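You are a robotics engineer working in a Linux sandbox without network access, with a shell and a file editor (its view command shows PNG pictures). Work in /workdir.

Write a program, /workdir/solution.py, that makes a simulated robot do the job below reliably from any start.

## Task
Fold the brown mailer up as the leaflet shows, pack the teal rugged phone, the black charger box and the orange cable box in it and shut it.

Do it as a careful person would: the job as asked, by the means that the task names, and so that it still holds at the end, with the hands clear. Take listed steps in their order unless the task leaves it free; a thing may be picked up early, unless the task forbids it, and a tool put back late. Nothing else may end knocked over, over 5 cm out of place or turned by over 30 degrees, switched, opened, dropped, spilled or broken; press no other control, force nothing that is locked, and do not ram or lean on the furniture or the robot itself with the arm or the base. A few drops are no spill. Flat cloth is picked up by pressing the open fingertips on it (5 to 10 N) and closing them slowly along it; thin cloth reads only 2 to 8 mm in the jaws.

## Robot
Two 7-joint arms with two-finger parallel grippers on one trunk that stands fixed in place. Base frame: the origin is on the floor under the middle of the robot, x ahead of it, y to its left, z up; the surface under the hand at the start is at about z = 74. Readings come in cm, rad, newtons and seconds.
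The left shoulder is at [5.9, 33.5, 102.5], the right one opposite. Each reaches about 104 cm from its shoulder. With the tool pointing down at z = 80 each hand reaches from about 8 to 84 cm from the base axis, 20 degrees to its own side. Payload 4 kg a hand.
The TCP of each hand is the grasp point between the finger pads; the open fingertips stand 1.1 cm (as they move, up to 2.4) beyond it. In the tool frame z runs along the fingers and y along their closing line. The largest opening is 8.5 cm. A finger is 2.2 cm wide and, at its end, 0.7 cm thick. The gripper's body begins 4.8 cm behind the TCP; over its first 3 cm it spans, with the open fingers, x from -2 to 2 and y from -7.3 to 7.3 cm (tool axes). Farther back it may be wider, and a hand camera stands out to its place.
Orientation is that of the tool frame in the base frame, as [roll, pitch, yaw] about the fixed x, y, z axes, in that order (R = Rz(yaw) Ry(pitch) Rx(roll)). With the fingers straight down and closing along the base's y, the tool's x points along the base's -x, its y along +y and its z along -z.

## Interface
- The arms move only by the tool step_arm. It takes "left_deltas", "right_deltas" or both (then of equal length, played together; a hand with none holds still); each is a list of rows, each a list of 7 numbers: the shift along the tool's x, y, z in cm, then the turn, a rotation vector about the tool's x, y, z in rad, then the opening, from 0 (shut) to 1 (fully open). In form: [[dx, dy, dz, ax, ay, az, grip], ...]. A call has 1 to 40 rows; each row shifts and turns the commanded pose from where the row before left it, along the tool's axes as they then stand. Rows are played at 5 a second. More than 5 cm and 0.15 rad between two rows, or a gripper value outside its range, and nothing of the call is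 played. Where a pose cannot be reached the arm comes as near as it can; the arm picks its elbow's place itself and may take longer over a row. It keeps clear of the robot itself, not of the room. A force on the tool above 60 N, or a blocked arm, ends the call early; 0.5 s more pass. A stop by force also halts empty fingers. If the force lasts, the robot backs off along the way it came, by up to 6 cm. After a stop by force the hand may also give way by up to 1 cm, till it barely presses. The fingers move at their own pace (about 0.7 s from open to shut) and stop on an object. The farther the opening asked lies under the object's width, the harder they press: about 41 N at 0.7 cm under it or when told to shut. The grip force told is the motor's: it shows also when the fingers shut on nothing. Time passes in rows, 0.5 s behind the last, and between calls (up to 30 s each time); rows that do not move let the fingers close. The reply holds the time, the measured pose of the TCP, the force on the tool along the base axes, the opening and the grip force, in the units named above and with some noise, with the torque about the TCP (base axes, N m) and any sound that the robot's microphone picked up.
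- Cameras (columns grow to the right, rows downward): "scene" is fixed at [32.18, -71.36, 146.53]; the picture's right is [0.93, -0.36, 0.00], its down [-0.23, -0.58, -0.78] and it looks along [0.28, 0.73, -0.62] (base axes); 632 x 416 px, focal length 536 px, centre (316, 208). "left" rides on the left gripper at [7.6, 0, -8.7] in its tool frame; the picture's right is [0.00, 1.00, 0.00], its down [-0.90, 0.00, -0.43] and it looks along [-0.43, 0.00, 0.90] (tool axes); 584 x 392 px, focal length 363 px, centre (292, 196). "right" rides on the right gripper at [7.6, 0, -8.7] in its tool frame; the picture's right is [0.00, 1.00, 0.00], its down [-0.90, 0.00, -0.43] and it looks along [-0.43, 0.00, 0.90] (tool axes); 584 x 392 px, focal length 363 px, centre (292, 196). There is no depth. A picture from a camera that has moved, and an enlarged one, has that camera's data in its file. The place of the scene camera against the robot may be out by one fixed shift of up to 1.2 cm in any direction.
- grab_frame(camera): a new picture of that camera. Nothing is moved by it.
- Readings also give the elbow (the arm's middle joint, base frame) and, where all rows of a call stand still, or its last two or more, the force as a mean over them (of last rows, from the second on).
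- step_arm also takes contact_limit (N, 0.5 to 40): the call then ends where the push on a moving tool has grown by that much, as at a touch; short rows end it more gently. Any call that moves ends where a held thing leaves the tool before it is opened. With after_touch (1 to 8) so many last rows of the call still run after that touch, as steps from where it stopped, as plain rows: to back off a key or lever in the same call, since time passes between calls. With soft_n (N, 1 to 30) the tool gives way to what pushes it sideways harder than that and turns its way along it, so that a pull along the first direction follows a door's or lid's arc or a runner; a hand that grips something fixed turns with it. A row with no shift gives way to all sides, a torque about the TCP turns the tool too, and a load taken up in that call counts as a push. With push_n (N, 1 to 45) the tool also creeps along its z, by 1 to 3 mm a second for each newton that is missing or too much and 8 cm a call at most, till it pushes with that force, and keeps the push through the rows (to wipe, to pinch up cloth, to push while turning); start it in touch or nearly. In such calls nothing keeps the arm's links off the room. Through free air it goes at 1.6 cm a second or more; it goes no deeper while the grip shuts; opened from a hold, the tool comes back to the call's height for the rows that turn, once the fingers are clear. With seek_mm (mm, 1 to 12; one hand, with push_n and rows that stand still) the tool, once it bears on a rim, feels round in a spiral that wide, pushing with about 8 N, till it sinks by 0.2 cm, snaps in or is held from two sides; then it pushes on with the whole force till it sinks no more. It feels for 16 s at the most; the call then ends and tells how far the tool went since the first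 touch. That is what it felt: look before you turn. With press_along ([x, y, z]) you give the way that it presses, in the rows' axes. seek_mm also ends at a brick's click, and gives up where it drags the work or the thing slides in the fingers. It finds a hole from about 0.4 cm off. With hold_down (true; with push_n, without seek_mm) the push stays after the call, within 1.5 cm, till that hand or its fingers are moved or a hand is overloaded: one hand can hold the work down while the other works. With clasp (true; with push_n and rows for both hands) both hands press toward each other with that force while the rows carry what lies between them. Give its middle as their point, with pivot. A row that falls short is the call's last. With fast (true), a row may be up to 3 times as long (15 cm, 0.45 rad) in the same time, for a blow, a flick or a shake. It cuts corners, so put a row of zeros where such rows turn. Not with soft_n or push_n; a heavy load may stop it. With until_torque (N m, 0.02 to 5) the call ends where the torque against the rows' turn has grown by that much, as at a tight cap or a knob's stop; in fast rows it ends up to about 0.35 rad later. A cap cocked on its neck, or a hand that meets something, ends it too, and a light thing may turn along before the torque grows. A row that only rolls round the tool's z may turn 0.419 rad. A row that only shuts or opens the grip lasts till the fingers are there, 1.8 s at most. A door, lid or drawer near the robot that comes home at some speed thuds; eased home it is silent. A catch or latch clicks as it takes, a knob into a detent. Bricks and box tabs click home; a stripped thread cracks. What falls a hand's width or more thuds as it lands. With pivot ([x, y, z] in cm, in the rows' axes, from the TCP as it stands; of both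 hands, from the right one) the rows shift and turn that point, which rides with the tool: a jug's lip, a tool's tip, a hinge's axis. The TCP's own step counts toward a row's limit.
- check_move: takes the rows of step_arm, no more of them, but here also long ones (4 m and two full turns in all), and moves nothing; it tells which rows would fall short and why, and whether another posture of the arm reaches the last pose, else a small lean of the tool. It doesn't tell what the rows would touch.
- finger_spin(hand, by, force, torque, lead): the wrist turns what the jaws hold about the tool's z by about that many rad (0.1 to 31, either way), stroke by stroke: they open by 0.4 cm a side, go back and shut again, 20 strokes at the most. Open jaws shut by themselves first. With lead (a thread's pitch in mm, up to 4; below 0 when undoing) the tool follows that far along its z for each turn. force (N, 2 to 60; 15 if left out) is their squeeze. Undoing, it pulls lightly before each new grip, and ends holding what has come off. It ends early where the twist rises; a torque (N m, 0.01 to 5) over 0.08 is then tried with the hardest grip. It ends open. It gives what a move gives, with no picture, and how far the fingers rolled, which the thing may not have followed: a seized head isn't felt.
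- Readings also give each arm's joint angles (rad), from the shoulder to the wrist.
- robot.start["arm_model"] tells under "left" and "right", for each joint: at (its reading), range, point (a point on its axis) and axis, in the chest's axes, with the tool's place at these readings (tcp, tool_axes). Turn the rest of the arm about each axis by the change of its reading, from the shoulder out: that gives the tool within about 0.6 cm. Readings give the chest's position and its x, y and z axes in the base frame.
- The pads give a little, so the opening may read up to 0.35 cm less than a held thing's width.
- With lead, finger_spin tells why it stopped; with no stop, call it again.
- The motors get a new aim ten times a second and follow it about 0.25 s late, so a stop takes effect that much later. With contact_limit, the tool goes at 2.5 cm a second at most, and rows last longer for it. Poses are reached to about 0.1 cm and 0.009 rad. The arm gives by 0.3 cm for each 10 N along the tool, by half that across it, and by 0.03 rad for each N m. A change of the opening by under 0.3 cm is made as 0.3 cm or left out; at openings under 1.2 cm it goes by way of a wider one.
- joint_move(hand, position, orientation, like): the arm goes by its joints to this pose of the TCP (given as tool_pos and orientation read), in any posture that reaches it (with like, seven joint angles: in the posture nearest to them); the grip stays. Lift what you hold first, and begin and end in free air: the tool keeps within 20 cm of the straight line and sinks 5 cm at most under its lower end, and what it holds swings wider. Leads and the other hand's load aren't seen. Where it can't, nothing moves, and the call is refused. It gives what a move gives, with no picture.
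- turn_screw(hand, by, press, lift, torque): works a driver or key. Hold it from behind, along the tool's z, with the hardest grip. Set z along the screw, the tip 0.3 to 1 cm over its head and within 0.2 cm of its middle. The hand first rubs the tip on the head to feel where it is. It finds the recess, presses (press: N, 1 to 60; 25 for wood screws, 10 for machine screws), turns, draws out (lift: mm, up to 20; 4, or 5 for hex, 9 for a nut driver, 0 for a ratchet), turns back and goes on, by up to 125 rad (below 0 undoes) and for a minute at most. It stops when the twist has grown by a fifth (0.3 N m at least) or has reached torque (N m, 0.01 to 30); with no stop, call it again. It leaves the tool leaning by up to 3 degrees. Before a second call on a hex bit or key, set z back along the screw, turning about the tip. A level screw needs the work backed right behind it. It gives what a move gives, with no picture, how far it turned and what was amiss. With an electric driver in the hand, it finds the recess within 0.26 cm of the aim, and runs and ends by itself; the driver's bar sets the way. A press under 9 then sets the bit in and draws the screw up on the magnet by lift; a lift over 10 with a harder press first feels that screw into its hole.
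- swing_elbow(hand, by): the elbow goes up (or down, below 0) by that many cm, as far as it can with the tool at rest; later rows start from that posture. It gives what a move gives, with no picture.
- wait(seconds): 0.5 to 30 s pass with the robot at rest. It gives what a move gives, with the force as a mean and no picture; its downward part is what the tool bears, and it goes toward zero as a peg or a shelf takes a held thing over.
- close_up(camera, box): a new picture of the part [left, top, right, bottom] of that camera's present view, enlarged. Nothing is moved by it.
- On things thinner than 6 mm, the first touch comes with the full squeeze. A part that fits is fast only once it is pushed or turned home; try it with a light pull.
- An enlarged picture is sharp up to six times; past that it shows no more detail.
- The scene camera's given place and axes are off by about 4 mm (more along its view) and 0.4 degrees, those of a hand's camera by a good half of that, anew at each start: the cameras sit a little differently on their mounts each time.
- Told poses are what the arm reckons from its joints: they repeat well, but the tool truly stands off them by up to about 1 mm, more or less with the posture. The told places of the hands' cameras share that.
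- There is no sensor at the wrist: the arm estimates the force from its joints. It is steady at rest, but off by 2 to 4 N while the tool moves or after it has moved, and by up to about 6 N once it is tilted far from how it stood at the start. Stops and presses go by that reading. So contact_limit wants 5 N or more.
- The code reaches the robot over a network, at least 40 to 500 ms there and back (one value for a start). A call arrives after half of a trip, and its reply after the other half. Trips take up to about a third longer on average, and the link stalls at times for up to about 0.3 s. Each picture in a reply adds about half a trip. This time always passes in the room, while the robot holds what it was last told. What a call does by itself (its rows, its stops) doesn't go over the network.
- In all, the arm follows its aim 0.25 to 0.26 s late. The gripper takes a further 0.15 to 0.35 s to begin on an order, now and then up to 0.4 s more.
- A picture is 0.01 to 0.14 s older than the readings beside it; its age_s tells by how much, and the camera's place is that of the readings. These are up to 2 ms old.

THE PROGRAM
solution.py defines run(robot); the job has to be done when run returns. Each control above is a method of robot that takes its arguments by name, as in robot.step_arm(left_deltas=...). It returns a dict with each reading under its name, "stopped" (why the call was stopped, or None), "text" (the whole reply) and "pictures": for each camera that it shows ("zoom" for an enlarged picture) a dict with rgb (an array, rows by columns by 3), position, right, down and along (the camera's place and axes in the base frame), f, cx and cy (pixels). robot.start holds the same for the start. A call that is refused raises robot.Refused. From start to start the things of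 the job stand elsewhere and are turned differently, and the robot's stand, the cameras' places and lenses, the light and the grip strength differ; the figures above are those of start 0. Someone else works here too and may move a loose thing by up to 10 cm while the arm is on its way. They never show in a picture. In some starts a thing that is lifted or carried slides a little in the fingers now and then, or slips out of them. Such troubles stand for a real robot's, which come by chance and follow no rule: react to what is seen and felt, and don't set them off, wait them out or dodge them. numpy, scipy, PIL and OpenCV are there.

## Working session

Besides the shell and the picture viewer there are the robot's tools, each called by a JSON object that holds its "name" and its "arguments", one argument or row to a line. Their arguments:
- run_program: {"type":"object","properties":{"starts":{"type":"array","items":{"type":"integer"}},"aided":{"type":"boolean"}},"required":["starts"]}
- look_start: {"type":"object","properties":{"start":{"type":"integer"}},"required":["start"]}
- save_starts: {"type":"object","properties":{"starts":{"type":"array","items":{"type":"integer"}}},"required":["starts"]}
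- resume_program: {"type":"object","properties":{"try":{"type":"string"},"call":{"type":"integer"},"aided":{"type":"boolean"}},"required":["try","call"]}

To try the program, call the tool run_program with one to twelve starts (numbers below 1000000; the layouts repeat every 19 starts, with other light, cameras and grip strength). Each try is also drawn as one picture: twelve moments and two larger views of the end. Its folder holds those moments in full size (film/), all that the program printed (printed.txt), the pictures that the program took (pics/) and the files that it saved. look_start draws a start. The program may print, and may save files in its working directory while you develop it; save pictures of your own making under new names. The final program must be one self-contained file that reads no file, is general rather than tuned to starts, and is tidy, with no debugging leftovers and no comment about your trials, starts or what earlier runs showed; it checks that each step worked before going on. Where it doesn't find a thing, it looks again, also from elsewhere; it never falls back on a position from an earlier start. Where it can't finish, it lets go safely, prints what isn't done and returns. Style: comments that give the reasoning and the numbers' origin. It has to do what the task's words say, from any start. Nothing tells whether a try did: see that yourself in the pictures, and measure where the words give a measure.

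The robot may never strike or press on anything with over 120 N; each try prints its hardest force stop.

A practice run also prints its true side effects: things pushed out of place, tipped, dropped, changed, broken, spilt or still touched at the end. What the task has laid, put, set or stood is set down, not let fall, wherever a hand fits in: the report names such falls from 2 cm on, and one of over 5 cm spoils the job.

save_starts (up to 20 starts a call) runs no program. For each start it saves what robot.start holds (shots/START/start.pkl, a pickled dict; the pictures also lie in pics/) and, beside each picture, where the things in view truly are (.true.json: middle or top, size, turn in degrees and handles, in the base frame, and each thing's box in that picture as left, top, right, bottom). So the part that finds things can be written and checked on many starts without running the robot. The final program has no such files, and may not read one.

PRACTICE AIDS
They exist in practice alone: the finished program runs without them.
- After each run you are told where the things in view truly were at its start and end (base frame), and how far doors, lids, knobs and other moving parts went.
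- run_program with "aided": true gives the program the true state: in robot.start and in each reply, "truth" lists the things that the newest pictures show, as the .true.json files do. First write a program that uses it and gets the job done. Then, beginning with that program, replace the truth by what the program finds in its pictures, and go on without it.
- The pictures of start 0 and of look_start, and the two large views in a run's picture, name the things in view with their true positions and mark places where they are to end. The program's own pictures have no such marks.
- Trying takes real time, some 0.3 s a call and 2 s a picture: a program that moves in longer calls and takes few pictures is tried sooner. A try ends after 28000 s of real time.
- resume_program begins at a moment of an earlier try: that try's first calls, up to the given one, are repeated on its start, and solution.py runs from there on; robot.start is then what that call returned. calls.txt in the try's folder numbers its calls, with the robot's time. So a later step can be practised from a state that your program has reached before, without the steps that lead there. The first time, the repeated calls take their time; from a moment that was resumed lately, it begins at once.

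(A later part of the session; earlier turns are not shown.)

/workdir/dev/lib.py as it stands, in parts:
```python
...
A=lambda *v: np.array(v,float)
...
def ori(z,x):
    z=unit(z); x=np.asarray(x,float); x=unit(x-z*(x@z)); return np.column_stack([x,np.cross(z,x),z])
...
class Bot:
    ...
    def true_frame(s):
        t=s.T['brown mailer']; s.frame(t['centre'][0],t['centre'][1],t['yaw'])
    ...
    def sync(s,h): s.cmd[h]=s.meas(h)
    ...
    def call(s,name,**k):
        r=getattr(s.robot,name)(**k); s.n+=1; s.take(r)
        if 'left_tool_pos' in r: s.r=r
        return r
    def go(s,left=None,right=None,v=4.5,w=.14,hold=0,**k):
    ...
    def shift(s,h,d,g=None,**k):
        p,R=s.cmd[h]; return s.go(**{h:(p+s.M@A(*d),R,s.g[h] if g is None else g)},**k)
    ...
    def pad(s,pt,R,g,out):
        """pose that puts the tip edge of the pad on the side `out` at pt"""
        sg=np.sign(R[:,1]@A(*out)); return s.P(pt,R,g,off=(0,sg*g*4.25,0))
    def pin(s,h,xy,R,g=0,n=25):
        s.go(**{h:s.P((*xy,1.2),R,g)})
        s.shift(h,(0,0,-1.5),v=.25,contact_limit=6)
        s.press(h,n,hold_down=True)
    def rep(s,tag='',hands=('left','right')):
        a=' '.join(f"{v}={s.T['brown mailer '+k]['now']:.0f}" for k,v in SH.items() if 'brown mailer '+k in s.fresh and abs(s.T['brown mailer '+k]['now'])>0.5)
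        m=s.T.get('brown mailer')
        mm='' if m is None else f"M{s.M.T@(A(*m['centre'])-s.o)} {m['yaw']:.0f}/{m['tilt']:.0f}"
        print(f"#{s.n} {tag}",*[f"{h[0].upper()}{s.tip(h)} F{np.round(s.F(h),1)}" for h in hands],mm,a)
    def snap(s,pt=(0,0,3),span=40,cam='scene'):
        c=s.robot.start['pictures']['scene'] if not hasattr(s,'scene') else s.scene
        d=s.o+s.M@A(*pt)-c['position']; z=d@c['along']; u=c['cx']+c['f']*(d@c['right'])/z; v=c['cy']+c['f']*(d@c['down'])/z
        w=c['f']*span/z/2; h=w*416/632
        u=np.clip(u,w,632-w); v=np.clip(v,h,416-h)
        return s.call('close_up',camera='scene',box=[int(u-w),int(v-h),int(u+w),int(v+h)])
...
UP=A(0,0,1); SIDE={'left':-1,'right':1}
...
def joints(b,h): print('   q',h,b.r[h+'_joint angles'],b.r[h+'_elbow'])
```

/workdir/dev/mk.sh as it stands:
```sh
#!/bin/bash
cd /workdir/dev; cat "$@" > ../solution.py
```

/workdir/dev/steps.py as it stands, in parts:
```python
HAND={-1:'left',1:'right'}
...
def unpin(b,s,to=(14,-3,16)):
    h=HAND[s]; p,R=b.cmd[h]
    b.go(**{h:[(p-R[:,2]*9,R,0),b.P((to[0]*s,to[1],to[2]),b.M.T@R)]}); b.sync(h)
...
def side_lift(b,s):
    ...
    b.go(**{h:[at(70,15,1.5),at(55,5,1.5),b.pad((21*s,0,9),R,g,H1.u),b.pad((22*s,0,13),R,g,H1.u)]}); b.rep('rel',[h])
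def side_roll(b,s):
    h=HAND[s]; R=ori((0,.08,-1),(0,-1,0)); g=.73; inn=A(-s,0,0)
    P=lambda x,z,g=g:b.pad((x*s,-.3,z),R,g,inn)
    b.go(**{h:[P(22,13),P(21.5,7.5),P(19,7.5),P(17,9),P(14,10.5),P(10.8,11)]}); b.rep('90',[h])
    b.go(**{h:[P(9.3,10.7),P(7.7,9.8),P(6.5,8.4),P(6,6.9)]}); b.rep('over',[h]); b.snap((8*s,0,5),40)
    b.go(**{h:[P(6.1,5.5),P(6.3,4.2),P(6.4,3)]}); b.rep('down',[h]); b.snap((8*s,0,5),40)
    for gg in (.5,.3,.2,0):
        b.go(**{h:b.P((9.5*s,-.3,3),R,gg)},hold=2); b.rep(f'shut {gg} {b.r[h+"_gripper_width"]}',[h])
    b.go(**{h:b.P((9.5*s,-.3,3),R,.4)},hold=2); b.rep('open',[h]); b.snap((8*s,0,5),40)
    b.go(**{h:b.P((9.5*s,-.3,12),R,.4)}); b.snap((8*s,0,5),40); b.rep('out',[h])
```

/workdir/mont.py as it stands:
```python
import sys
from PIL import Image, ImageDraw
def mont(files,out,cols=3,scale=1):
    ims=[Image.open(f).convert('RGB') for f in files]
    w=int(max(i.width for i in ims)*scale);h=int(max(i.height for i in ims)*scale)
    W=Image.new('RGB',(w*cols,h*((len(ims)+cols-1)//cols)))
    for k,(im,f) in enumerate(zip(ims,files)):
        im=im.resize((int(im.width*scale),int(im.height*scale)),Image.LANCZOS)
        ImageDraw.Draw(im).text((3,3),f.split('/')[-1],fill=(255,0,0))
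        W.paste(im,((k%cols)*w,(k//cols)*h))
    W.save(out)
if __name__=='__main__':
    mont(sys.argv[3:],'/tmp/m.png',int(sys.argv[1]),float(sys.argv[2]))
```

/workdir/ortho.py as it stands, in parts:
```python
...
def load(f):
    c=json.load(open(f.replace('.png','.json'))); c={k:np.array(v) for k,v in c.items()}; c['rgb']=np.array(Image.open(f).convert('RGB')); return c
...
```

{"name": "resume_program", "arguments": {
  "try": "023_start16",
  "call": 90,
  "aided": true
}}

```text
start 16: the program ran to its end; ended at 274 s after 31 calls; force stops 0; side effects: mailer is still touched; picture: runs/024_start16/film.png
truly, at the start (base frame, cm): brown mailer middle [41.4, 8.6, 74.1], turned -98.0 degrees; teal rugged phone middle [56.2, 34.4, 74.8], turned -107.0 degrees; brown mailer inside top [41.8, 8.5, 74.3], turned -98.0 degrees; black charger box middle [65.7, -16.9, 75.3], turned -84.0 degrees; orange cable box middle [37.8, -25.9, 74.9], turned 179.0 degrees; brown mailer left back ear middle [51.9, 19.4, 74.1], turned to 0.0 degrees (shut 90.0, open 0.0); brown mailer left wall top middle [43.6, 24.9, 74.1], turned to 0.0 degrees (shut 90.0, open 0.0); brown mailer left outer wall middle [43.1, 21.4, 74.1], turned to -0.0 degrees (shut 90.0, open 0.0); brown mailer left inner wall middle [44.1, 28.3, 74.1], turned to 0.0 degrees (shut 90.0, open 0.0); brown mailer left lid wing middle [60.7, 17.1, 74.1], turned to 0.0 degrees (shut 90.0, open 0.0); brown mailer back wall middle [50.4, 7.4, 74.1], turned to -0.0 degrees (shut 90.0, open 0.0); brown mailer left front ear middle [34.2, 21.8, 74.1], turned to -0.0 degrees (shut 90.0, open 0.0); brown mailer right back ear middle [48.7, -4.6, 74.1], turned to -0.0 degrees (shut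 90.0, open 0.0); brown mailer right inner wall middle [38.8, -11.2, 74.1], turned to 0.0 degrees (shut 90.0, open 0.0); brown mailer right lid wing middle [57.8, -4.8, 74.1], turned to 0.0 degrees (shut 90.0, open 0.0); brown mailer right wall top middle [39.2, -7.8, 74.1], turned to 0.0 degrees (shut 90.0, open 0.0)
truly, at the end (base frame, cm): brown mailer middle [43.2, 9.0, 74.1], turned -96.0 degrees; teal rugged phone middle [56.2, 34.4, 74.8], turned -107.0 degrees; brown mailer inside top [43.6, 9.0, 74.3], turned -96.0 degrees; black charger box middle [65.7, -16.9, 75.3], turned -84.0 degrees; orange cable box middle [37.8, -25.9, 74.9], turned 179.0 degrees; brown mailer left inner wall middle [44.1, 18.1, 77.3], turned to 88.3 degrees (shut 90.0, open 0.0); brown mailer left outer wall middle [44.2, 18.8, 77.3], turned to 89.5 degrees (shut 90.0, open 0.0); brown mailer left front ear middle [40.8, 18.8, 77.3], turned to 89.5 degrees (shut 90.0, open 0.0); brown mailer left wall top middle [44.2, 18.5, 80.4], turned to 91.0 degrees (shut 90.0, open 0.0); brown mailer front wall middle [37.2, 9.7, 77.3], turned to 87.9 degrees (shut 90.0, open 0.0); brown mailer back wall middle [49.1, 8.4, 77.3], turned to 87.7 degrees (shut 90.0, open 0.0); brown mailer right lid wing middle [49.2, -2.7, 86.2], turned to 0.0 degrees (shut 90.0, open 0.0); brown mailer lid middle [50.3, 8.2, 86.1], turned to -8.6 degrees (shut 90.0, open 0.0); brown mailer right front ear middle [38.8, -0.2, 77.3], turned to 86.5 degrees (shut 90.0, open 0.0); brown mailer right wall top middle [41.4, -7.4, 74.2], turned to -0.0 degrees (shut 90.0, open 0.0); brown mailer right inner wall middle [41.0, -10.8, 74.2], turned to -0.0 degrees (shut 90.0, open 0.0)
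truly, parts that move: brown mailer left back ear turns from 90 (shut) to 0 (open) degrees: 0 at the start, 0 to 89.5 on the way, 89.5 at the end; brown mailer left wall top turns from 90 (shut) to 0 (open) degrees: 0 at the start, 0 to 91.4 on the way, 91 at the end; brown mailer left outer wall turns from 90 (shut) to 0 (open) degrees: -0 at the start, -0 to 90.5 on the way, 89.5 at the end; brown mailer left inner wall turns from 90 (shut) to 0 (open) degrees: 0 at the start, 0 to 123.1 on the way, 88.3 at the end; brown mailer left lid wing turns from 90 (shut) to 0 (open) degrees: 0 at the start, 0 to 7.6 on the way, 7.6 at the end; brown mailer back wall turns from 90 (shut) to 0 (open) degrees: -0 at the start, -0 to 87.7 on the way, 87.7 at the end; brown mailer left front ear turns from 90 (shut) to 0 (open) degrees: -0 at the start, -0 to 90 on the way, 89.5 at the end; brown mailer right back ear turns from 90 (shut) to 0 (open) degrees: -0 at the start, -0 to 89.2 on the way, 88.9 at the end
1: joint 6, 7 at its end (1 is at the shoulder); short by 0.7 cm and 0.122 rad)']
#19 90 R[17.77 -0.91 12.34] F[-1.   0.8 -0.8] M[0.  0.  0.1] -96/0 Li=88 Lt=91 Lo=90 F=88 B=88 lid=-9 Lfe=90 Rfe=86
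   NOTE 20 ['right hand out of reach, approached as far as the arm can: row 1 (row 1: joint 6, 7 at its end (1 is at the shoulder); short by 0.6 cm and 0.122 rad)']
#20 over R[17.77 -0.91 12.34] F[-1.   0.9 -0.8] M[0.  0.  0.1] -96/0 Li=88 Lt=91 Lo=90 F=88 B=88 lid=-9 Lfe=90 Rfe=86
   NOTE 22 ['right hand out of reach, approached as far as the arm can: row 1 (row 1: joint 6, 7 at its end (1 is at the shoulder); short by 1.1 cm and 0.122 rad)']
#22 down R[17.61 -1.06 12.34] F[-1.7  2.2 -2.5] M[0.  0.  0.1] -96/0 Li=88 Lt=91 Lo=90 F=88 B=88 lid=-9 Lfe=90 Rfe=86
   NOTE 24 ['right hand out of reach, approached as far as the arm can: row 1 (row 1: joint 6, 7 at its end (1 is at the shoulder); short by 1.3 cm and 0.14 rad)']
#24 shut 0.5 4.25 R[17.52 -1.17 11.89] F[-0.2  0.7 -0.3] M[0.  0.  0.1] -96/0 Li=88 Lt=91 Lo=90 F=88 B=88 lid=-9 Lfe=90 Rfe=86
   NOTE 25 ['right hand out of reach, approached as far as the arm can: row 1 (row 1: joint 6, 7 at its end (1 is at the shoulder); short by 1.3 cm and 0.14 rad)']
#25 shut 0.3 2.52 R[17.49 -1.23 11.6 ] F[ 0.6 -0.1 -3.1] M[0.  0.  0.1] -96/0 Li=88 Lt=91 Lo=90 F=88 B=88 lid=-9 Lfe=90 Rfe=86
   NOTE 26 ['right hand out of reach, approached as far as the arm can: row 1 (row 1: joint 6, 7 at its end (1 is at the shoulder); short by 1.3 cm and 0.14 rad)']
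#26 shut 0.2 1.73 R[17.35 -1.39 11.52] F[-0.4  1.9  0. ] M[0.  0.  0.1] -96/0 Li=88 Lt=91 Lo=90 F=88 B=88 lid=-9 Lfe=90 Rfe=86
   NOTE 27 ['right hand out of reach, approached as far as the arm can: row 1 (row 1: joint 6, 7 at its end (1 is at the shoulder); short by 1.3 cm and 0.14 rad)']
#27 shut 0 0.0 R[17.37 -1.43 11.56] F[-0.8  0.8 -0.4] M[0.  0.  0.1] -96/0 Li=88 Lt=91 Lo=90 F=88 B=88 lid=-9 Lfe=90 Rfe=86
   NOTE 28 ['right hand out of reach, approached as far as the arm can: row 1 (row 1: joint 6, 7 at its end (1 is at the shoulder); short by 1.3 cm and 0.14 rad)']
#28 open R[17.34 -1.53 11.56] F[-2.1  1.8 -0.6] M[-0.01  0.1   0.1 ] -96/0 Li=88 Lt=91 Lo=90 F=88 B=88 lid=-9 Lfe=90 Rfe=86
   NOTE 30 ['right hand out of reach, approached as far as the arm can: row 1 (row 1: joint 6, 7 at its end (1 is at the shoulder); short by 0.9 cm and 0.14 rad)']
#31 out R[17.3  -1.65 11.59] F[-1.3  1.  -1.3] M[-0.01  0.1   0.1 ] -96/0 Li=88 Lt=91 Lo=90 F=88 B=88 lid=-9 Lfe=90 Rfe=86
```

```bash
cd /workdir; python mont.py 3 0.9 $(ls runs/023_start16/pics/*.png | grep -v /000_)
```

```text
(no output)
```

View /tmp/m.png

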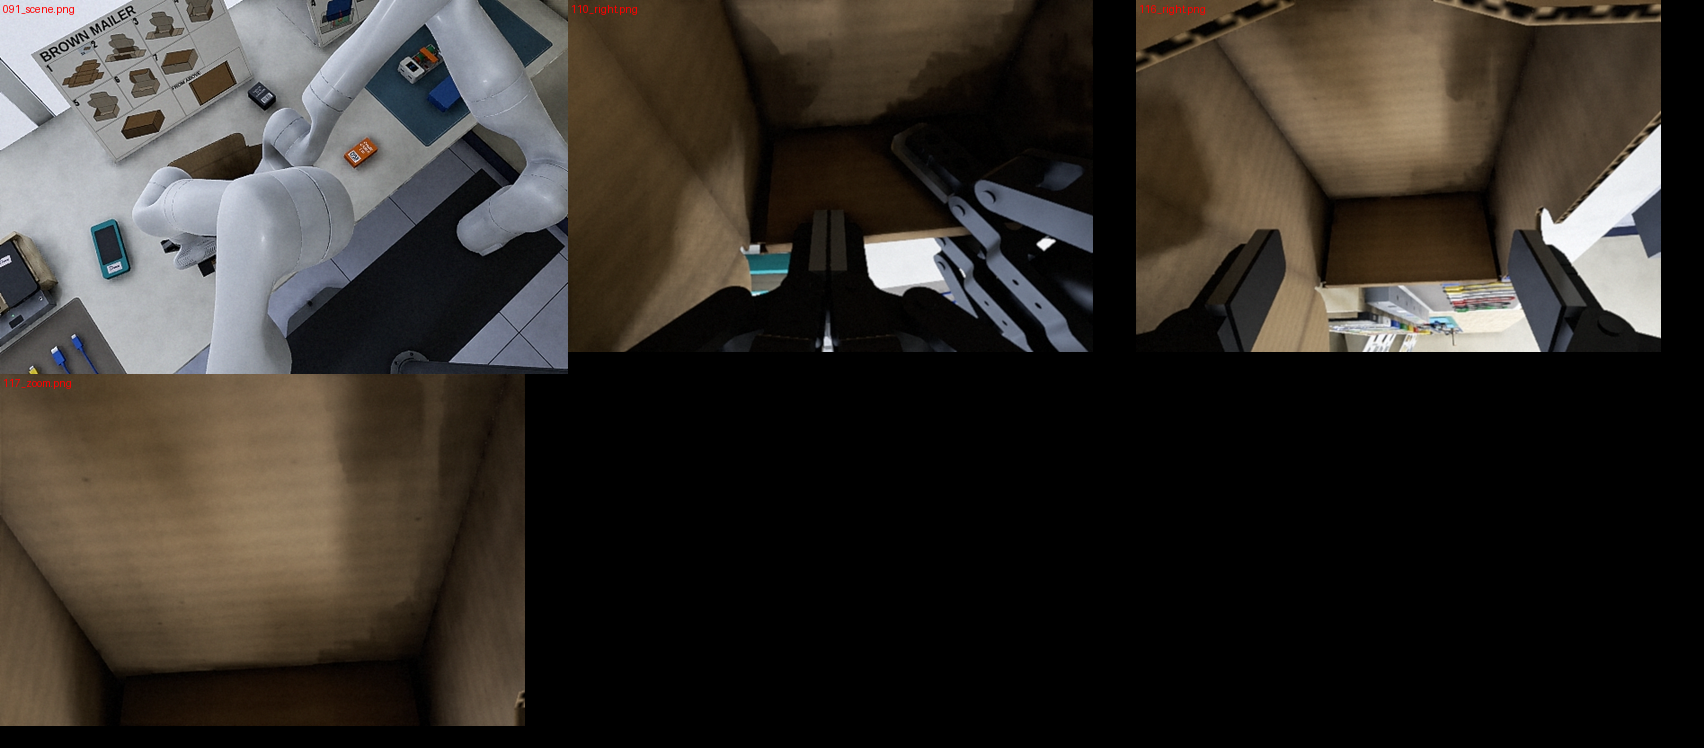

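```bash
cd /workdir; nproc; python - <<'E'
import pickle,numpy as np
s=pickle.load(open('shots/16/start.pkl','rb'))
print([k for k in s])
m=s['arm_model']; print(m.keys())
for h in('left','right'):
    print(h,type(m[h]))
    print(m[h])
E
head -c 2500 runs/024_start16/printed.txt
```

```text
2
['stopped', 'text', 't', 'left_tool_pos', 'left_orientation', 'left_ft_force', 'left_moment', 'left_gripper_width', 'left_finger_force', 'left_joint angles', 'left_elbow', 'right_tool_pos', 'right_orientation', 'right_ft_force', 'right_moment', 'right_gripper_width', 'right_finger_force', 'right_joint angles', 'right_elbow', 'chest position', 'chest axes', 'pictures', 'arm_model']
dict_keys(['left', 'right'])
left <class 'dict'>
{'at': [-0.34889, 0.54384, -0.9238, 1.56137, 0.44942, 1.26187, 2.49914], 'range': [[-3.05433, 3.05433], [-2.19911, 2.19911], [-3.05433, 3.05433], [0.03491, 2.53073], [-3.05433, 3.05433], [-2.04204, 2.04204], [-3.05433, 3.05433]], 'point': [[6.0, 33.0, -12.84], [5.82, 33.5, 0.0], [15.83, 37.83, 18.0], [25.78, 41.04, 36.27], [41.39, 28.61, 30.2], [49.45, 22.54, 26.98], [49.45, 22.54, 10.23]], 'axis': [[0.0, 0.0, -1.0], [-0.3419, 0.9397, 0.0], [0.4863, 0.1769, 0.8557], [0.4355, 0.7999, -0.4129], [0.762, -0.5718, -0.3039], [0.6005, 0.7996, 0.0012], [0.0009, 0.0008, -1.0]], 'slides': [False, False, False, False, False, False, False], 'tcp': [49.47, 22.55, -3.97], 'tool_axes': [[-1.0, 0.0016, -0.0009], [0.0016, 1.0, 0.0008], [0.0009, 0.0008, -1.0]]}
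right <class 'dict'>
{'at': [-0.1672, 0.56776, -0.82711, 1.4097, 0.41678, 1.346, 2.46772], 'range': [[-3.05433, 3.05433], [-2.19911, 2.19911], [-3.05433, 3.05433], [0.03491, 2.53073], [-3.05433, 3.05433], [-2.04204, 2.04204], [-3.05433, 3.05433]], 'point': [[6.0, -33.0, -12.84], [5.91, -33.53, 0.0], [16.96, -36.04, 17.74], [27.8, -37.43, 35.73], [43.35, -24.26, 31.31], [51.4, -17.81, 28.93], [51.36, -17.79, 12.19]], 'axis': [[0.0, 0.0, 1.0], [0.1664, 0.9861, 0.0], [-0.5302, 0.0895, -0.8431], [-0.4992, 0.7708, 0.3957], [-0.7615, -0.6082, 0.2242], [-0.6239, 0.7815, 0.0013], [0.0019, -0.0001, 1.0]], 'slides': [False, False, False, False, False, False, False], 'tcp': [51.34, -17.79, -2.02], 'tool_axes': [[-1.0, 0.0002, 0.0019], [0.0002, 1.0, 0.0001], [-0.0019, 0.0001, -1.0]]}
   NOTE 3 ['right hand out of reach, approached as far as the arm can: row 31 (row 31: joint 6, 7 at its end (1 is at the shoulder); short by 0.2 cm and 0.052 rad']
   NOTE 4 ['right hand out of reach, approached as far as the arm can: row 1 (row 1: joint 6, 7 at its end (1 is at the shoulder); short by 0.3 cm and 0.122 rad)']
#9 pin L[-4.1  -0.97  0.42] F[-5.3 -7.3 32.2] R[17.8  -0.25 13.39] F[-1.8  1.2 -2. ] M[0.  0.  0.1] -96/0 Li=88 Lt=91 Lo=90 F=88 B=87 lid=-9 Lfe=90 Lbe=90 Rfe=86 Rbe=89
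   NOTE 10 ['right hand out of reach, approached as far as the arm can: row 1 (row 1: joint 6, 7 at its end (1 is at the shoulder); short by 0.5 cm and 0.122 rad)']
   NOTE 12 ['right hand out of reach, approached as far as the arm can: row 1 (row 1: joint 6, 7 at its end (1 is at the shoulder); short by 0.2 cm and 0.122 rad)']
#12 in R[17.81 -0.34 12.26] F[-0.3  0.1 -0.3] M[0.  0.  0.1] -96/0 Li=88 Lt=91 Lo=90 F=88 B=88 lid=-9 Lfe=90 Lbe=90 Rfe=86
   NOTE 13 ['right hand out of reach, approached as far as the arm can: row 1 (row 1: joint 6, 7 at its end (1 is at the shoulder); short by 0.2 cm and 0.122 rad)']
#13 42 R[17.81 -0.34 12.26] F[-0.2  0.1 -0.3] M[0.  0.  0.1] -96/0 Li=88 Lt=91 Lo=90 F=88 B=88 lid=-9 Lfe=90 Lbe=90 Rfe=86
   NOTE 14 ['right hand out of reach, approached as far as the arm can: row 1 (row 1: joint 6, 7 at its end (1 is at the shoulder); short by 0.9 cm and 0.122 rad)']
#14 off R[17.79 -0.45 12.15] F[-0.9 -0.8 -1. ] M[0.  0.  0.1] -96/0 Li=88 Lt=91 Lo=90 F=88 B=88 lid=-9 Lfe=90 Lbe=90 Rfe=86
   NOTE 15 ['right hand out of reach, approached as far as the arm can: row 1 (row 1: joint 6, 7 at its end (1 is at the shoulder); short by 1.1 cm and 0.122 rad)']
#15 25 R[17.83 -0.52 12.1 ] F[-2.   0.5 -0.7] M[0.  0.  0.1] -96/0 Li=88 Lt=91 Lo=90 F=88 B=88 lid=-9 Lfe=90 Lbe=90 Rfe=86
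   NOTE 16 ['right hand out of reach, approached as far as the arm can: row 1 (row 1: joint 6, 7 at its end (1 is at the shoulder); short by 0.5 cm and 0.122 rad)']
#16 86 R[17.8  -0.72 12.15] F[-0.6 -0.5  0.5] M[0.  0.  0.1] -96/0 Li=88 Lt=91 Lo=90 F=88 B=88 lid=-9 Lfe=90 Lbe=90 Rfe=86
   NOTE 18 ['right hand out of reach, approached as far as the arm can: row 1 (row 1: joint 6, 7 at its end (1 is at the shoulder); short by 0.8 cm and 0.122 rad)']
#18 rel R[17.81 -0.75 12.06] F[-0.9  1.7 -0.7] M[0.1  0.01 0.1 ] -96/0 Li=88 Lt=91 Lo=90 F=88 B=88 lid=-9 Lfe=90 Rfe=86
   NOTE 19 ['right hand out of reach, approached as far as the arm can: row 1 (row 1: joint 6, 7 at its end (1 
```

```bash
cd /workdir
cat >> dev/lib.py <<'E'
NORMAL=[-0.3,0.55,-0.8,1.45,0.42,1.3,0.0]
def home(b,h):
    s=SIDE[h]; p=A(48,-s*26,103); R=ori(-UP,(1,0,0))
    q=b.r[h+'_joint angles']
    p0,R0=b.cmd[h]; b.go(**{h:[(A(p0[0],p0[1],98),R0,b.g[h]),(p,R0,b.g[h])]})
    R=ori(-UP,(0,-s,0))
    b.call('joint_move',hand=h,position=[float(x) for x in p],orientation=[float(x) for x in Rot.from_matrix(R).as_euler('xyz')],like=NORMAL); b.sync(h); joints(b,h)
E
cat > dev/e9.py <<'E'
def run(robot):
    b=Bot(robot); b.call('grab_frame',camera='scene'); b.true_frame()
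    home(b,'right')
    pin(b,-1,(-4,-1),R=ori((.2,0,-1),(-1,0,0))); b.call('grab_frame',camera='scene'); b.true_frame(); b.rep('pin')
    side_lift(b,1); b.true_frame(); side_roll(b,1)
E
dev/mk.sh lib.py steps.py e9.py; sed -i "s/print(f\"#{s.n} {tag}\"/print(f\"#{s.n} {tag}\"/" dev/lib.py
```

```text
(no output)
```

{"name": "resume_program", "arguments": {
  "try": "023_start16",
  "call": 90,
  "aided": true
}}

```text
start 16: the program ran to its end; ended at 292 s after 31 calls; force stops 0; side effects: mailer is still touched; picture: runs/025_start16/film.png
truly, at the start (base frame, cm): brown mailer middle [41.4, 8.6, 74.1], turned -98.0 degrees; teal rugged phone middle [56.2, 34.4, 74.8], turned -107.0 degrees; brown mailer inside top [41.8, 8.5, 74.3], turned -98.0 degrees; black charger box middle [65.7, -16.9, 75.3], turned -84.0 degrees; orange cable box middle [37.8, -25.9, 74.9], turned 179.0 degrees; brown mailer left back ear middle [51.9, 19.4, 74.1], turned to 0.0 degrees (shut 90.0, open 0.0); brown mailer left wall top middle [43.6, 24.9, 74.1], turned to 0.0 degrees (shut 90.0, open 0.0); brown mailer left outer wall middle [43.1, 21.4, 74.1], turned to -0.0 degrees (shut 90.0, open 0.0); brown mailer left inner wall middle [44.1, 28.3, 74.1], turned to 0.0 degrees (shut 90.0, open 0.0); brown mailer left lid wing middle [60.7, 17.1, 74.1], turned to 0.0 degrees (shut 90.0, open 0.0); brown mailer back wall middle [50.4, 7.4, 74.1], turned to -0.0 degrees (shut 90.0, open 0.0); brown mailer left front ear middle [34.2, 21.8, 74.1], turned to -0.0 degrees (shut 90.0, open 0.0); brown mailer right back ear middle [48.7, -4.6, 74.1], turned to -0.0 degrees (shut 90.0, open 0.0); brown mailer right inner wall middle [38.8, -11.2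, 74.1], turned to 0.0 degrees (shut 90.0, open 0.0); brown mailer right lid wing middle [57.8, -4.8, 74.1], turned to 0.0 degrees (shut 90.0, open 0.0); brown mailer right wall top middle [39.2, -7.8, 74.1], turned to 0.0 degrees (shut 90.0, open 0.0)
truly, at the end (base frame, cm): brown mailer middle [43.2, 9.0, 74.1], turned -96.0 degrees; teal rugged phone middle [56.2, 34.4, 74.8], turned -107.0 degrees; brown mailer inside top [43.6, 8.9, 74.3], turned -96.0 degrees; black charger box middle [65.7, -16.9, 75.3], turned -84.0 degrees; orange cable box middle [37.8, -25.9, 74.9], turned 179.0 degrees; brown mailer left inner wall middle [44.2, 18.1, 77.3], turned to 88.3 degrees (shut 90.0, open 0.0); brown mailer left outer wall middle [44.2, 18.8, 77.3], turned to 89.5 degrees (shut 90.0, open 0.0); brown mailer left front ear middle [40.8, 18.8, 77.3], turned to 89.5 degrees (shut 90.0, open 0.0); brown mailer left wall top middle [44.2, 18.5, 80.4], turned to 91.0 degrees (shut 90.0, open 0.0); brown mailer front wall middle [37.2, 9.6, 77.3], turned to 87.9 degrees (shut 90.0, open 0.0); brown mailer right inner wall middle [42.1, -2.0, 81.3], turned to 40.1 degrees (shut 90.0, open 0.0); brown mailer right lid wing middle [49.2, -2.7, 86.2], turned to 0.0 degrees (shut 90.0, open 0.0); brown mailer back wall middle [49.2, 8.4, 77.3], turned to 87.8 degrees (shut 90.0, open 0.0); brown mailer right wall top middle [41.8, -4.7, 79.4], turned to 56.6 degrees (shut 90.0, open 0.0); brown mailer right front ear middle [38.8, -0.2, 77.3], turned to 87.0 degrees (shut 90.0, open 0.0); brown mailer right back ear middle [45.6, -0.9, 77.3], turned to 88.6 degrees (shut 90.0, open 0.0)
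truly, parts that move: brown mailer left back ear turns from 90 (shut) to 0 (open) degrees: 0 at the start, 0 to 89.5 on the way, 89.5 at the end; brown mailer left wall top turns from 90 (shut) to 0 (open) degrees: 0 at the start, 0 to 91.1 on the way, 91 at the end; brown mailer left outer wall turns from 90 (shut) to 0 (open) degrees: -0 at the start, -0 to 89.5 on the way, 89.5 at the end; brown mailer left inner wall turns from 90 (shut) to 0 (open) degrees: 0 at the start, 0 to 88.3 on the way, 88.3 at the end; brown mailer left lid wing turns from 90 (shut) to 0 (open) degrees: 0 at the start, 0 to 7.6 on the way, 7.6 at the end; brown mailer back wall turns from 90 (shut) to 0 (open) degrees: -0 at the start, -0 to 87.8 on the way, 87.8 at the end; brown mailer left front ear turns from 90 (shut) to 0 (open) degrees: -0 at the start, -0 to 89.5 on the way, 89.5 at the end; brown mailer right back ear turns from 90 (shut) to 0 (open) degrees: -0 at the start, -0 to 90 on the way, 88.6 at the end
   q right [0.653, 0.332, 0.679, 1.576, -0.215, 1.311, -1.515] [17.6, -24.99, 142.11]
#9 pin L[-4.04 -1.02  0.41] F[-4.5 -7.2 30.2] R[34.39  8.44 27.84] F[-1.2 -1.1 -1.1] M[0.  0.  0.1] -96/0 Li=88 Lt=91 Lo=90 F=88 B=87 lid=-9 Lfe=90 Lbe=90 Rfe=86 Rbe=89 Lw=8
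#12 in R[20.27  0.07  0.2 ] F[14.4  2.   2.8] M[0.1  0.01 0.1 ] -96/0 Li=88 Lt=91 Lo=90 F=88 B=88 Lfe=90 Lbe=90 Rfe=86
#13 42 R[18.69  0.04  4.36] F[10.3  0.5  7.6] M[0.  0.  0.1] -96/0 Li=88 Lt=91 Lo=90 Ri=29 Rt=13 F=88 B=88 Lfe=90 Lbe=90 Rfe=86
#14 off R[21.12  0.08  0.4 ] F[-1.3  2.2 -0.1] M[0.  0.  0.1] -96/0 Li=88 Lt=91 Lo=90 Ri=10 F=88 B=88 Lfe=90 Lbe=90 Rfe=86
#15 25 R[16.42  0.07  7.51] F[ 1.3 -0.9  0.6] M[0.  0.  0.1] -96/0 Li=88 Lt=91 Lo=90 Ri=31 Rt=15 Ro=20 F=88 B=88 Lfe=90 Lbe=90
#16 86 R[ 6.19  0.11 11.38] F[-0.6  2.1  0. ] M[0.  0.  0.1] -96/0 Li=88 Lt=91 Lo=90 Ri=25 Rt=11 F=88 B=88 lid=-9 Lfe=90 Lbe=90
#18 rel R[19.59  0.06 13.33] F[-2.8  1.1 -0.5] M[-0.01  0.1   0.1 ] -96/0 Li=88 Lt=91 Lo=90 Ri=13 Rt=2 F=88 B=88 lid=-9 Lfe=90 Lbe=90
#19 90 R[13.93 -0.23 11.04] F[ 0.9 -1.4 -1.1] M[0.1  0.01 0.1 ] -96/0 Li=88 Lt=91 Lo=90 Ri=19 Rt=6 Ro=82 F=88 B=88 Lfe=90 Lbe=90
#20 over R[ 9.17 -0.19  7.01] F[0.7 2.9 2.7] M[0.1  0.01 0.1 ] -96/0 Li=88 Lt=91 Lo=90 Ri=35 Rt=53 Ro=90 F=88 Lfe=90 Lbe=90 Rfe=90 Rbe=90
#22 down R[ 9.5  -0.25  3.07] F[-1.9  0.5  2. ] M[0.1  0.01 0.1 ] -96/0 Li=88 Lt=91 Lo=90 Ri=39 Rt=100 Ro=90 F=88 Lfe=90 Lbe=90 Rfe=90 Rbe=90
#24 shut 0.5 4.28 R[ 9.43 -0.3   2.99] F[-4.3 -1.7  0.1] M[0.1  0.01 0.1 ] -96/0 Li=88 Lt=91 Lo=90 Ri=51 Rt=99 Ro=90 F=88 Lfe=90 Lbe=90 Rfe=90 Rbe=90
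#25 shut 0.3 2.65 R[ 9.41 -0.31  2.97] F[-4.6  0.  -2.3] M[0.1  0.01 0.1 ] -96/0 Li=88 Lt=91 Lo=90 Ri=63 Rt=98 Ro=89 F=88 Lfe=90 Lbe=90 Rfe=89 Rbe=89
#26 shut 0.2 2.09 R[ 9.15 -0.31  2.96] F[-5.9  3.5 -0.1] M[0.1  0.01 0.1 ] -96/0 Li=88 Lt=91 Lo=90 Ri=64 Rt=98 Ro=89 F=88 Lfe=90 Lbe=90 Rfe=90 Rbe=89
#27 shut 0 1.8 R[ 9.26 -0.25  3.04] F[-4.4 -1.   0.8] M[0.1  0.01 0.1 ] -96/0 Li=88 Lt=91 Lo=90 Ri=79 Rt=87 Ro=89 F=88 Lfe=90 Lbe=90 Rfe=89 Rbe=89
#28 open R[ 9.5  -0.2   3.02] F[-2.8 -0.6  0.8] M[0.1  0.01 0.1 ] -96/0 Li=88 Lt=91 Lo=90 Ri=72 Rt=84 Ro=88 F=88 Lfe=90 Lbe=90 Rfe=89 Rbe=89
#31 out R[ 9.46 -0.23 12.  ] F[-2.2  0.7  0.3] M[0.1  0.01 0.1 ] -96/0 Li=88 Lt=91 Lo=90 Ri=40 Rt=57 F=88 B=88 Lfe=90 Lbe=90 Rfe=87
```

```bash
cd /workdir; for r in 008 009 010_start16 010_start9 011 012 013 014 015; do echo == $r; grep -hE "[FB]=1[2-9][0-9]|rel|out" runs/$r*/printed.txt | sed 's/M\[[^]]*\]//' | cut -c1-170 | head -14; done; head -12 runs/018_start16/printed.txt | cut -c1-150
```

```text
== 008
#12 rel R[ 2.56 -9.29  3.79] F[-1.1  1.7 -0.7]  -98/0 
#14 rel R[ 7.06 -7.54  3.65] F[-1.4  0.9  0.1]  -98/0 
#16 rel R[ 6.92 -6.58  4.48] F[ 0.8  1.1 -1.1]  -98/0 
#19 rel R[ 6.99 -5.39  5.  ] F[-0.3  2.6  0.5]  -98/0 
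#21 rel R[ 7.04 -4.21  5.27] F[ 0.2 -0.2 -1.2]  -98/0 
#23 rel R[ 6.98 -2.13  4.88] F[-1.1  0.9 -0.8]  -98/0 
== 009
== 010_start16
#11 rel R[ 2.52 -8.58  3.72] F[-0.5  1.  -1.4]  -98/0 
#13 rel R[ 6.96 -6.87  3.79] F[-0.8  2.6  1.4]  -98/0 
#15 rel R[ 6.93 -5.92  4.64] F[-0.4  2.4 -1.1]  -98/0 
#18 rel R[ 6.94 -4.76  5.16] F[ 0.7  0.5 -0.3]  -98/0 
#22 rel R[ 6.98 -3.5   5.4 ] F[-1.7  1.5 -0.6]  -98/0 
#24 rel R[ 7.   -2.36  5.27] F[-2.5  1.6 -1.2]  -98/0 
#26 rel R[ 6.96 -0.8   4.56] F[ 0.8  0.1 -0.9]  -98/0 
== 010_start9
   NOTE 1 ['right hand out of reach, approached as far as the arm can: row 9 (row 9: joint 6, 7 at its end (1 is at the shoulder); short by 3.4 cm and 0.14 rad)']
   NOTE 5 ['right hand out of reach, approached as far as the arm can: row 1 (row 1: joint 6, 7 at its end (1 is at the shoulder); short by 3.4 cm and 0.14 rad)']
   NOTE 7 ['right hand out of reach, approached as far as the arm can: row 1 (row 1: joint 6, 7 at its end (1 is at the shoulder); short by 0.5 cm and 0.035 rad)']
   NOTE 8 ['right hand out of reach, approached as far as the arm can: row 1 (row 1: joint 6, 7 at its end (1 is at the shoulder); short by 3.0 cm and 0.14 rad)']
#11 rel R[ 11.51 -10.89  11.15] F[-1.9 -0.9 -2. ]  -92/0 
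   NOTE 12 ['right hand out of reach, approached as far as the arm can: row 1 (row 1: joint 6, 7 at its end (1 is at the shoulder); short by 0.7 cm and 0.035 rad)']
   NOTE 13 ['right hand out of reach, approached as far as the arm can: row 1 (row 1: joint 6, 7 at its end (1 is at the shoulder); short by 2.0 cm and 0.122 rad)']
#13 rel R[ 10.97 -10.45   9.94] F[-1.6 -0.5  0.2]  -92/0 
   NOTE 14 ['right hand out of reach, approached as far as the arm can: row 1 (row 1: joint 6, 7 at its end (1 is at the shoulder); short by 1.9 cm and 0.122 rad)']
   NOTE 15 ['right hand out of reach, approached as far as the arm can: row 1 (row 1: joint 6, 7 at its end (1 is at the shoulder); short by 2.1 cm and 0.122 rad)']
#15 rel R[ 11.03 -10.37   9.78] F[-0.8 -0.3 -0.3]  -92/0 
   NOTE 17 ['right hand out of reach, approached as far as the arm can: row 1 (row 1: joint 6, 7 at its end (1 is at the shoulder); short by 1.9 cm and 0.122 rad)']
   NOTE 18 ['right hand out of reach, approached as far as the arm can: row 1 (row 1: joint 6, 7 at its end (1 is at the shoulder); short by 2.3 cm and 0.122 rad)']
#18 rel R[ 11.02 -10.13   9.61] F[-1.  -0.3  0.8]  -92/0 
== 011
== 012
#10 rel R[ 7.03 -5.54  9.35] F[-1.2  1.5 -0.2]  -96/0 F=23
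#29 out L[-15.6    0.     0.26] F[-1.4 -4.8 31.9] R[17.32  4.72  7.16] F[0.5 1.7 0. ]  -98/0 Lt=3 Lfe=1 Lbe=-1 Rbe=16 Lw=-9 Rw=1
== 013
#10 133 R[ 5.83 -0.28  4.39] F[-2.2 -1.7  5.7]  -97/0 F=125
#11 rel R[ 7.95 -4.95  9.4 ] F[-0.7  0.  -0.3]  -97/0 F=63
#21 (133, -10) R[12.25  4.11  2.68] F[-0.1  1.3  0.7]  -99/2 F=62 B=131 Rbe=-12
#22  L[-23.98  -2.97  16.49] F[-0.2 -2.5  1.5] R[12.25  4.11  2.68] F[-0.1  1.3  0.7]  -99/2 F=62 B=131 Rbe=-12
#26 out  -100/0 B=65 Rbe=10
== 014
   NOTE 17 ['right hand out of reach, approached as far as the arm can: row 1 (row 1: joint 4 at its end (1 is at the shoulder); short by 1.0 cm and 0.0 rad)', 'stops so 
#17 out L[-0.88  3.59  3.08] F[ 0.8 -1.4  1. ] R[14.26  3.19  3.67] F[-1.6 -0.5 -0.2]  -93/0 Rbe=19
#24 left out L[-22.23   3.12  14.05] F[-0.3 -1.5  1.9] R[15.98 -0.99  0.34] F[ 3.   1.6 20. ]  -93/0 Rbe=19
#25 out  -93/0 Rbe=19
#37 175 R[ 5.12 -2.04  2.32] F[  9.8 -18.2  25.5]  -92/0 F=149 Lfe=-31 Rfe=-31 Rbe=19
#38 rel R[ 8.03 -8.48  8.95] F[-2.4  0.2 -1.3]  -92/0 F=80 Lfe=-31 Rfe=-31
== 015
#4 pin L[-1.01  2.97  0.58] F[-4.5 -9.9 31.5] R[  3.52 -13.01   9.98] F[-1.7  0.5 -1.4] M[0.  0.  0.1] -98/0 
#8 42 R[ 3.65 -7.74  4.05] F[ 3.1 -8.6  0.2] M[0.04 0.41 0.1 ] -97/0 F=37
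#9 off R[  7.01 -10.2    0.99] F[ 0.5  1.5 -0.1] M[0.04 0.41 0.1 ] -97/0 F=14
#10 top R[6.8  0.45 3.64] F[-2.4 -3.1  7.2] M[0.09 0.11 0.1 ] -96/0 F=141 Lfe=-12 Rfe=-12
#11 rel R[ 8.04 -4.54  9.31] F[-1.7  0.5  1.3] M[0.09 0.11 0.1 ] -96/0 F=81 Lfe=-1 Rfe=-1
#14 in R[12.32  8.72  0.2 ] F[16.4 -0.1  3.6] M[0.  0.  0.1] -96/0 F=81 Lfe=-1
#15 ear R[10.9   8.77  3.76] F[ 9.6 -1.2  7.9] M[0.  0.  0.1] -96/0 F=81 Lfe=-1 Rbe=41
#16 up R[9.02 8.1  4.47] F[-0.1  2.1  0.4] M[0.  0.  0.1] -96/0 F=81 Lfe=-1 Rbe=71
#17 slid R[9.54 8.99 3.01] F[-0.4  2.9  0.2] M[0.  0.  0.1] -96/0 F=81 Lfe=-1 Rbe=75
#18 pinch R[10.26  8.9   2.76] F[-0.4  0.5  0. ] M[0.  0.  0.1] -96/0 F=81 Lfe=-1 Rbe=75
0.29
#22 top R[12.06  4.12  2.73] F[-0.2  3.2  3.5] M[-0.12  0.19  0.2 ] -96/1 F=80 B=143 Rfe=-1 Rbe=-18
```

```bash
cd /workdir; python - <<'E'
import re
s=open('dev/steps.py').read()
i=s.index('def side_roll')
s=s[:i]+'''def side_roll(b,s):
    h=HAND[s]; R=ori((0,.08,-1),(0,-1,0)); g=.73; inn=A(-s,0,0)
    P=lambda x,z,g=g:b.pad((x*s,-.3,z),R,g,inn)
    b.go(**{h:[P(22,13),P(21.5,7.5),P(19,7.5),P(17,9),P(14,10.5),P(10.8,11)]})
    b.go(**{h:[P(9.3,10.7),P(7.7,9.8),P(6.5,8.4),P(6,6.9)]})
    b.go(**{h:[P(6.1,5.5),P(6.3,4.2),P(6.4,3),P(6.4,1.8),P(6.4,.7)]}); b.rep('down',[h])
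    for gg in (.5,.35,.25,.17,0):
        b.go(**{h:b.P((9.5*s,-.3,.7),R,gg)},hold=2); b.rep(f'shut {gg} {b.r[h+"_gripper_width"]} {b.r[h+"_finger_force"]}',[h])
    b.go(**{h:b.P((9.5*s,-.3,.8),R,.3)},hold=2); b.rep('open',[h])
    b.go(**{h:b.P((9.5*s,-.3,12),R,.3)}); b.rep('out',[h])
'''
open('dev/steps.py','w').write(s)
E
cat > dev/e9.py <<'E'
def run(robot):
    b=Bot(robot); b.call('grab_frame',camera='scene'); b.true_frame()
    home(b,'right')
    pin(b,-1,(-4,-1),R=ori((.2,0,-1),(-1,0,0))); b.call('grab_frame',camera='scene'); b.true_frame()
    rep=b.rep; b.rep=lambda *a:0
    side_lift(b,1); b.true_frame(); b.rep=rep; side_roll(b,1)
    unpin(b,-1,(24,-6,18)); b.shift('right',(14,-6,8))
    b.call('grab_frame',camera='scene'); b.snap((0,0,10),50)
E
dev/mk.sh lib.py steps.py e9.py
```

```text
(no output)
```

{"name": "resume_program", "arguments": {
  "try": "023_start16",
  "call": 90,
  "aided": true
}}

```text
start 16: the program ran to its end; ended at 299 s after 32 calls; force stops 0; side effects: none; picture: runs/026_start16/film.png
truly, at the start (base frame, cm): brown mailer middle [41.4, 8.6, 74.1], turned -98.0 degrees; teal rugged phone middle [56.2, 34.4, 74.8], turned -107.0 degrees; brown mailer inside top [41.8, 8.5, 74.3], turned -98.0 degrees; black charger box middle [65.7, -16.9, 75.3], turned -84.0 degrees; orange cable box middle [37.8, -25.9, 74.9], turned 179.0 degrees; brown mailer left back ear middle [51.9, 19.4, 74.1], turned to 0.0 degrees (shut 90.0, open 0.0); brown mailer left wall top middle [43.6, 24.9, 74.1], turned to 0.0 degrees (shut 90.0, open 0.0); brown mailer left outer wall middle [43.1, 21.4, 74.1], turned to -0.0 degrees (shut 90.0, open 0.0); brown mailer left inner wall middle [44.1, 28.3, 74.1],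 turned to 0.0 degrees (shut 90.0, open 0.0); brown mailer left lid wing middle [60.7, 17.1, 74.1], turned to 0.0 degrees (shut 90.0, open 0.0); brown mailer back wall middle [50.4, 7.4, 74.1], turned to -0.0 degrees (shut 90.0, open 0.0); brown mailer left front ear middle [34.2, 21.8, 74.1], turned to -0.0 degrees (shut 90.0, open 0.0); brown mailer right back ear middle [48.7, -4.6, 74.1], turned to -0.0 degrees (shut 90.0, open 0.0); brown mailer right inner wall middle [38.8, -11.2, 74.1], turned to 0.0 degrees (shut 90.0, open 0.0); brown mailer right lid wing middle [57.8, -4.8, 74.1], turned to 0.0 degrees (shut 90.0, open 0.0); brown mailer right wall top middle [39.2, -7.8, 74.1], turned to 0.0 degrees (shut 90.0, open 0.0)
truly, at the end (base frame, cm): brown mailer middle [43.2, 9.0, 74.1], turned -96.0 degrees; teal rugged phone middle [56.2, 34.4, 74.8], turned -107.0 degrees; brown mailer inside top [43.6, 8.9, 74.3], turned -96.0 degrees; black charger box middle [65.7, -16.9, 75.3], turned -84.0 degrees; orange cable box middle [37.8, -25.9, 74.9], turned 179.0 degrees; brown mailer left lid wing middle [51.3, 19.2, 86.2], turned to 7.6 degrees (shut 90.0, open 0.0); brown mailer left wall top middle [44.2, 18.4, 80.4], turned to 91.0 degrees (shut 90.0, open 0.0); brown mailer right lid wing middle [49.2, -2.8, 86.2], turned to 0.0 degrees (shut 90.0, open 0.0); brown mailer left front ear middle [40.8, 18.8, 77.3], turned to 89.5 degrees (shut 90.0, open 0.0); brown mailer right wall top middle [42.2, -0.5, 80.5], turned to 78.3 degrees (shut 90.0, open 0.0); brown mailer left outer wall middle [44.2, 18.8, 77.3], turned to 89.5 degrees (shut 90.0, open 0.0); brown mailer left inner wall middle [44.2, 18.1, 77.3], turned to 88.4 degrees (shut 90.0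, open 0.0); brown mailer right front ear middle [38.8, -0.1, 77.3], turned to 89.5 degrees (shut 90.0, open 0.0); brown mailer right outer wall middle [42.1, -0.8, 77.3], turned to 89.7 degrees (shut 90.0, open 0.0); brown mailer right inner wall middle [42.2, -0.1, 77.5], turned to 101.0 degrees (shut 90.0, open 0.0); blue narrow plug middle [43.2, 50.3, 74.4], turned -90.0 degrees
truly, parts that move: brown mailer left back ear turns from 90 (shut) to 0 (open) degrees: 0 at the start, 0 to 89.5 on the way, 89.5 at the end; brown mailer left wall top turns from 90 (shut) to 0 (open) degrees: 0 at the start, 0 to 91.1 on the way, 91 at the end; brown mailer left outer wall turns from 90 (shut) to 0 (open) degrees: -0 at the start, -0 to 89.5 on the way, 89.5 at the end; brown mailer left inner wall turns from 90 (shut) to 0 (open) degrees: 0 at the start, 0 to 88.4 on the way, 88.4 at the end; brown mailer left lid wing turns from 90 (shut) to 0 (open) degrees: 0 at the start, 0 to 7.6 on the way, 7.6 at the end; brown mailer back wall turns from 90 (shut) to 0 (open) degrees: -0 at the start, -0 to 87.7 on the way, 87.5 at the end; brown mailer left front ear turns from 90 (shut) to 0 (open) degrees: -0 at the start, -0 to 89.5 on the way, 89.5 at the end; brown mailer right back ear turns from 90 (shut) to 0 (open) degrees: -0 at the start, -0 to 90 on the way, 89.5 at the end
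   q right [0.653, 0.332, 0.679, 1.576, -0.215, 1.311, -1.515] [17.6, -24.99, 142.11]
#21 down R[ 9.52 -0.3   0.72] F[-2.3  1.3  1.6] M[0.1  0.01 0.1 ] -96/0 Li=88 Lt=91 Lo=90 Ri=55 Rt=99 Ro=90 F=88 Lfe=90 Lbe=90 Rfe=90 Rbe=90
#22 shut 0.5 4.28 1.6 R[ 9.36 -0.28  0.77] F[-2.1 -1.  -0.5] M[0.1  0.01 0.1 ] -96/0 Li=88 Lt=91 Lo=90 Ri=62 Rt=98 Ro=90 F=88 Lfe=90 Lbe=90 Rfe=90 Rbe=90
#23 shut 0.35 3.08 4.0 R[ 8.94 -0.26  0.77] F[-8.5  1.1 -3.5] M[0.1  0.01 0.1 ] -96/0 Li=88 Lt=91 Lo=90 Ri=65 Rt=97 Ro=89 F=88 Lfe=90 Lbe=90 Rfe=89 Rbe=89
#24 shut 0.25 2.23 4.9 R[ 9.09 -0.23  0.85] F[-7.2 -1.3  0.3] M[0.2  0.02 0.1 ] -96/0 Li=88 Lt=91 Lo=90 Ri=83 Rt=84 Ro=89 F=88 Lfe=90 Lbe=90 Rfe=89 Rbe=89
#25 shut 0.17 1.64 8.0 R[ 9.38 -0.22  0.9 ] F[-3.8 -0.8  3.4] M[0.2  0.02 0.1 ] -96/0 Li=88 Lt=91 Lo=90 Ri=100 Rt=73 Ro=89 F=88 Lfe=90 Lbe=90 Rfe=90 Rbe=90
#26 shut 0 0.92 41.1 R[ 9.72 -0.21  0.85] F[ 2.7 -0.1  3.4] M[0.2  0.02 0.1 ] -96/0 Li=88 Lt=91 Lo=90 Ri=108 Rt=73 Ro=90 F=88 Lfe=90 Lbe=90 Rfe=90 Rbe=90
#27 open R[ 9.51 -0.26  0.77] F[-0.3 -0.2  0.6] M[0.2  0.02 0.1 ] -96/0 Li=88 Lt=91 Lo=90 Ri=102 Rt=78 Ro=90 F=88 Lfe=90 Lbe=90 Rfe=90 Rbe=90
#28 out R[ 9.56 -0.22 11.95] F[-1.6  0.9 -0.1] M[0.2  0.02 0.1 ] -96/0 Li=88 Lt=91 Lo=90 Ri=101 Rt=78 Ro=90 F=88 B=88 Lfe=90 Lbe=90
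```

```bash
cd /workdir; tail -2 runs/026_start16/calls.txt; python - <<'E'
import json
t=json.load(open('shots/16/pics/000_scene.true.json'))
t=t if isinstance(t,list) else t.get('things',t)
for x in t:
    if not x['name'].startswith('brown mailer ') or 'inside' in x['name'] or x['name'].endswith('lid'): print(x)
E
python mont.py 2 1 $(ls runs/026_start16/pics/*.png | tail -2)
```

```text
121 297.6 s grab_frame
122 298.3 s close_up
{'name': 'brown mailer', 'centre': [41.4, 8.6, 74.1], 'size': [19.6, 11.8, 0.3], 'yaw': -98.0, 'tilt': 0, 'foot_top_z': [74.0, 74.3], 'box': [213, 208, 323, 303]}
{'name': 'teal rugged phone', 'centre': [56.2, 34.4, 74.8], 'size': [5.8, 12.8, 1.6], 'yaw': -107.0, 'tilt': 0, 'foot_top_z': [74.0, 75.6], 'box': [101, 252, 146, 311]}
{'name': 'brown mailer inside', 'top': [41.8, 8.5, 74.3], 'size': [15.2, 9.1], 'yaw': -98.0}
{'name': 'black charger box', 'centre': [65.7, -16.9, 75.3], 'size': [4.2, 6.2, 2.6], 'yaw': -84.0, 'tilt': 0, 'foot_top_z': [74.0, 76.6], 'box': [275, 91, 307, 124]}
{'name': 'orange cable box', 'centre': [37.8, -25.9, 74.9], 'size': [4.0, 7.5, 1.8], 'yaw': 179.0, 'tilt': 0, 'foot_top_z': [74.0, 75.8], 'box': [382, 153, 421, 187]}
```

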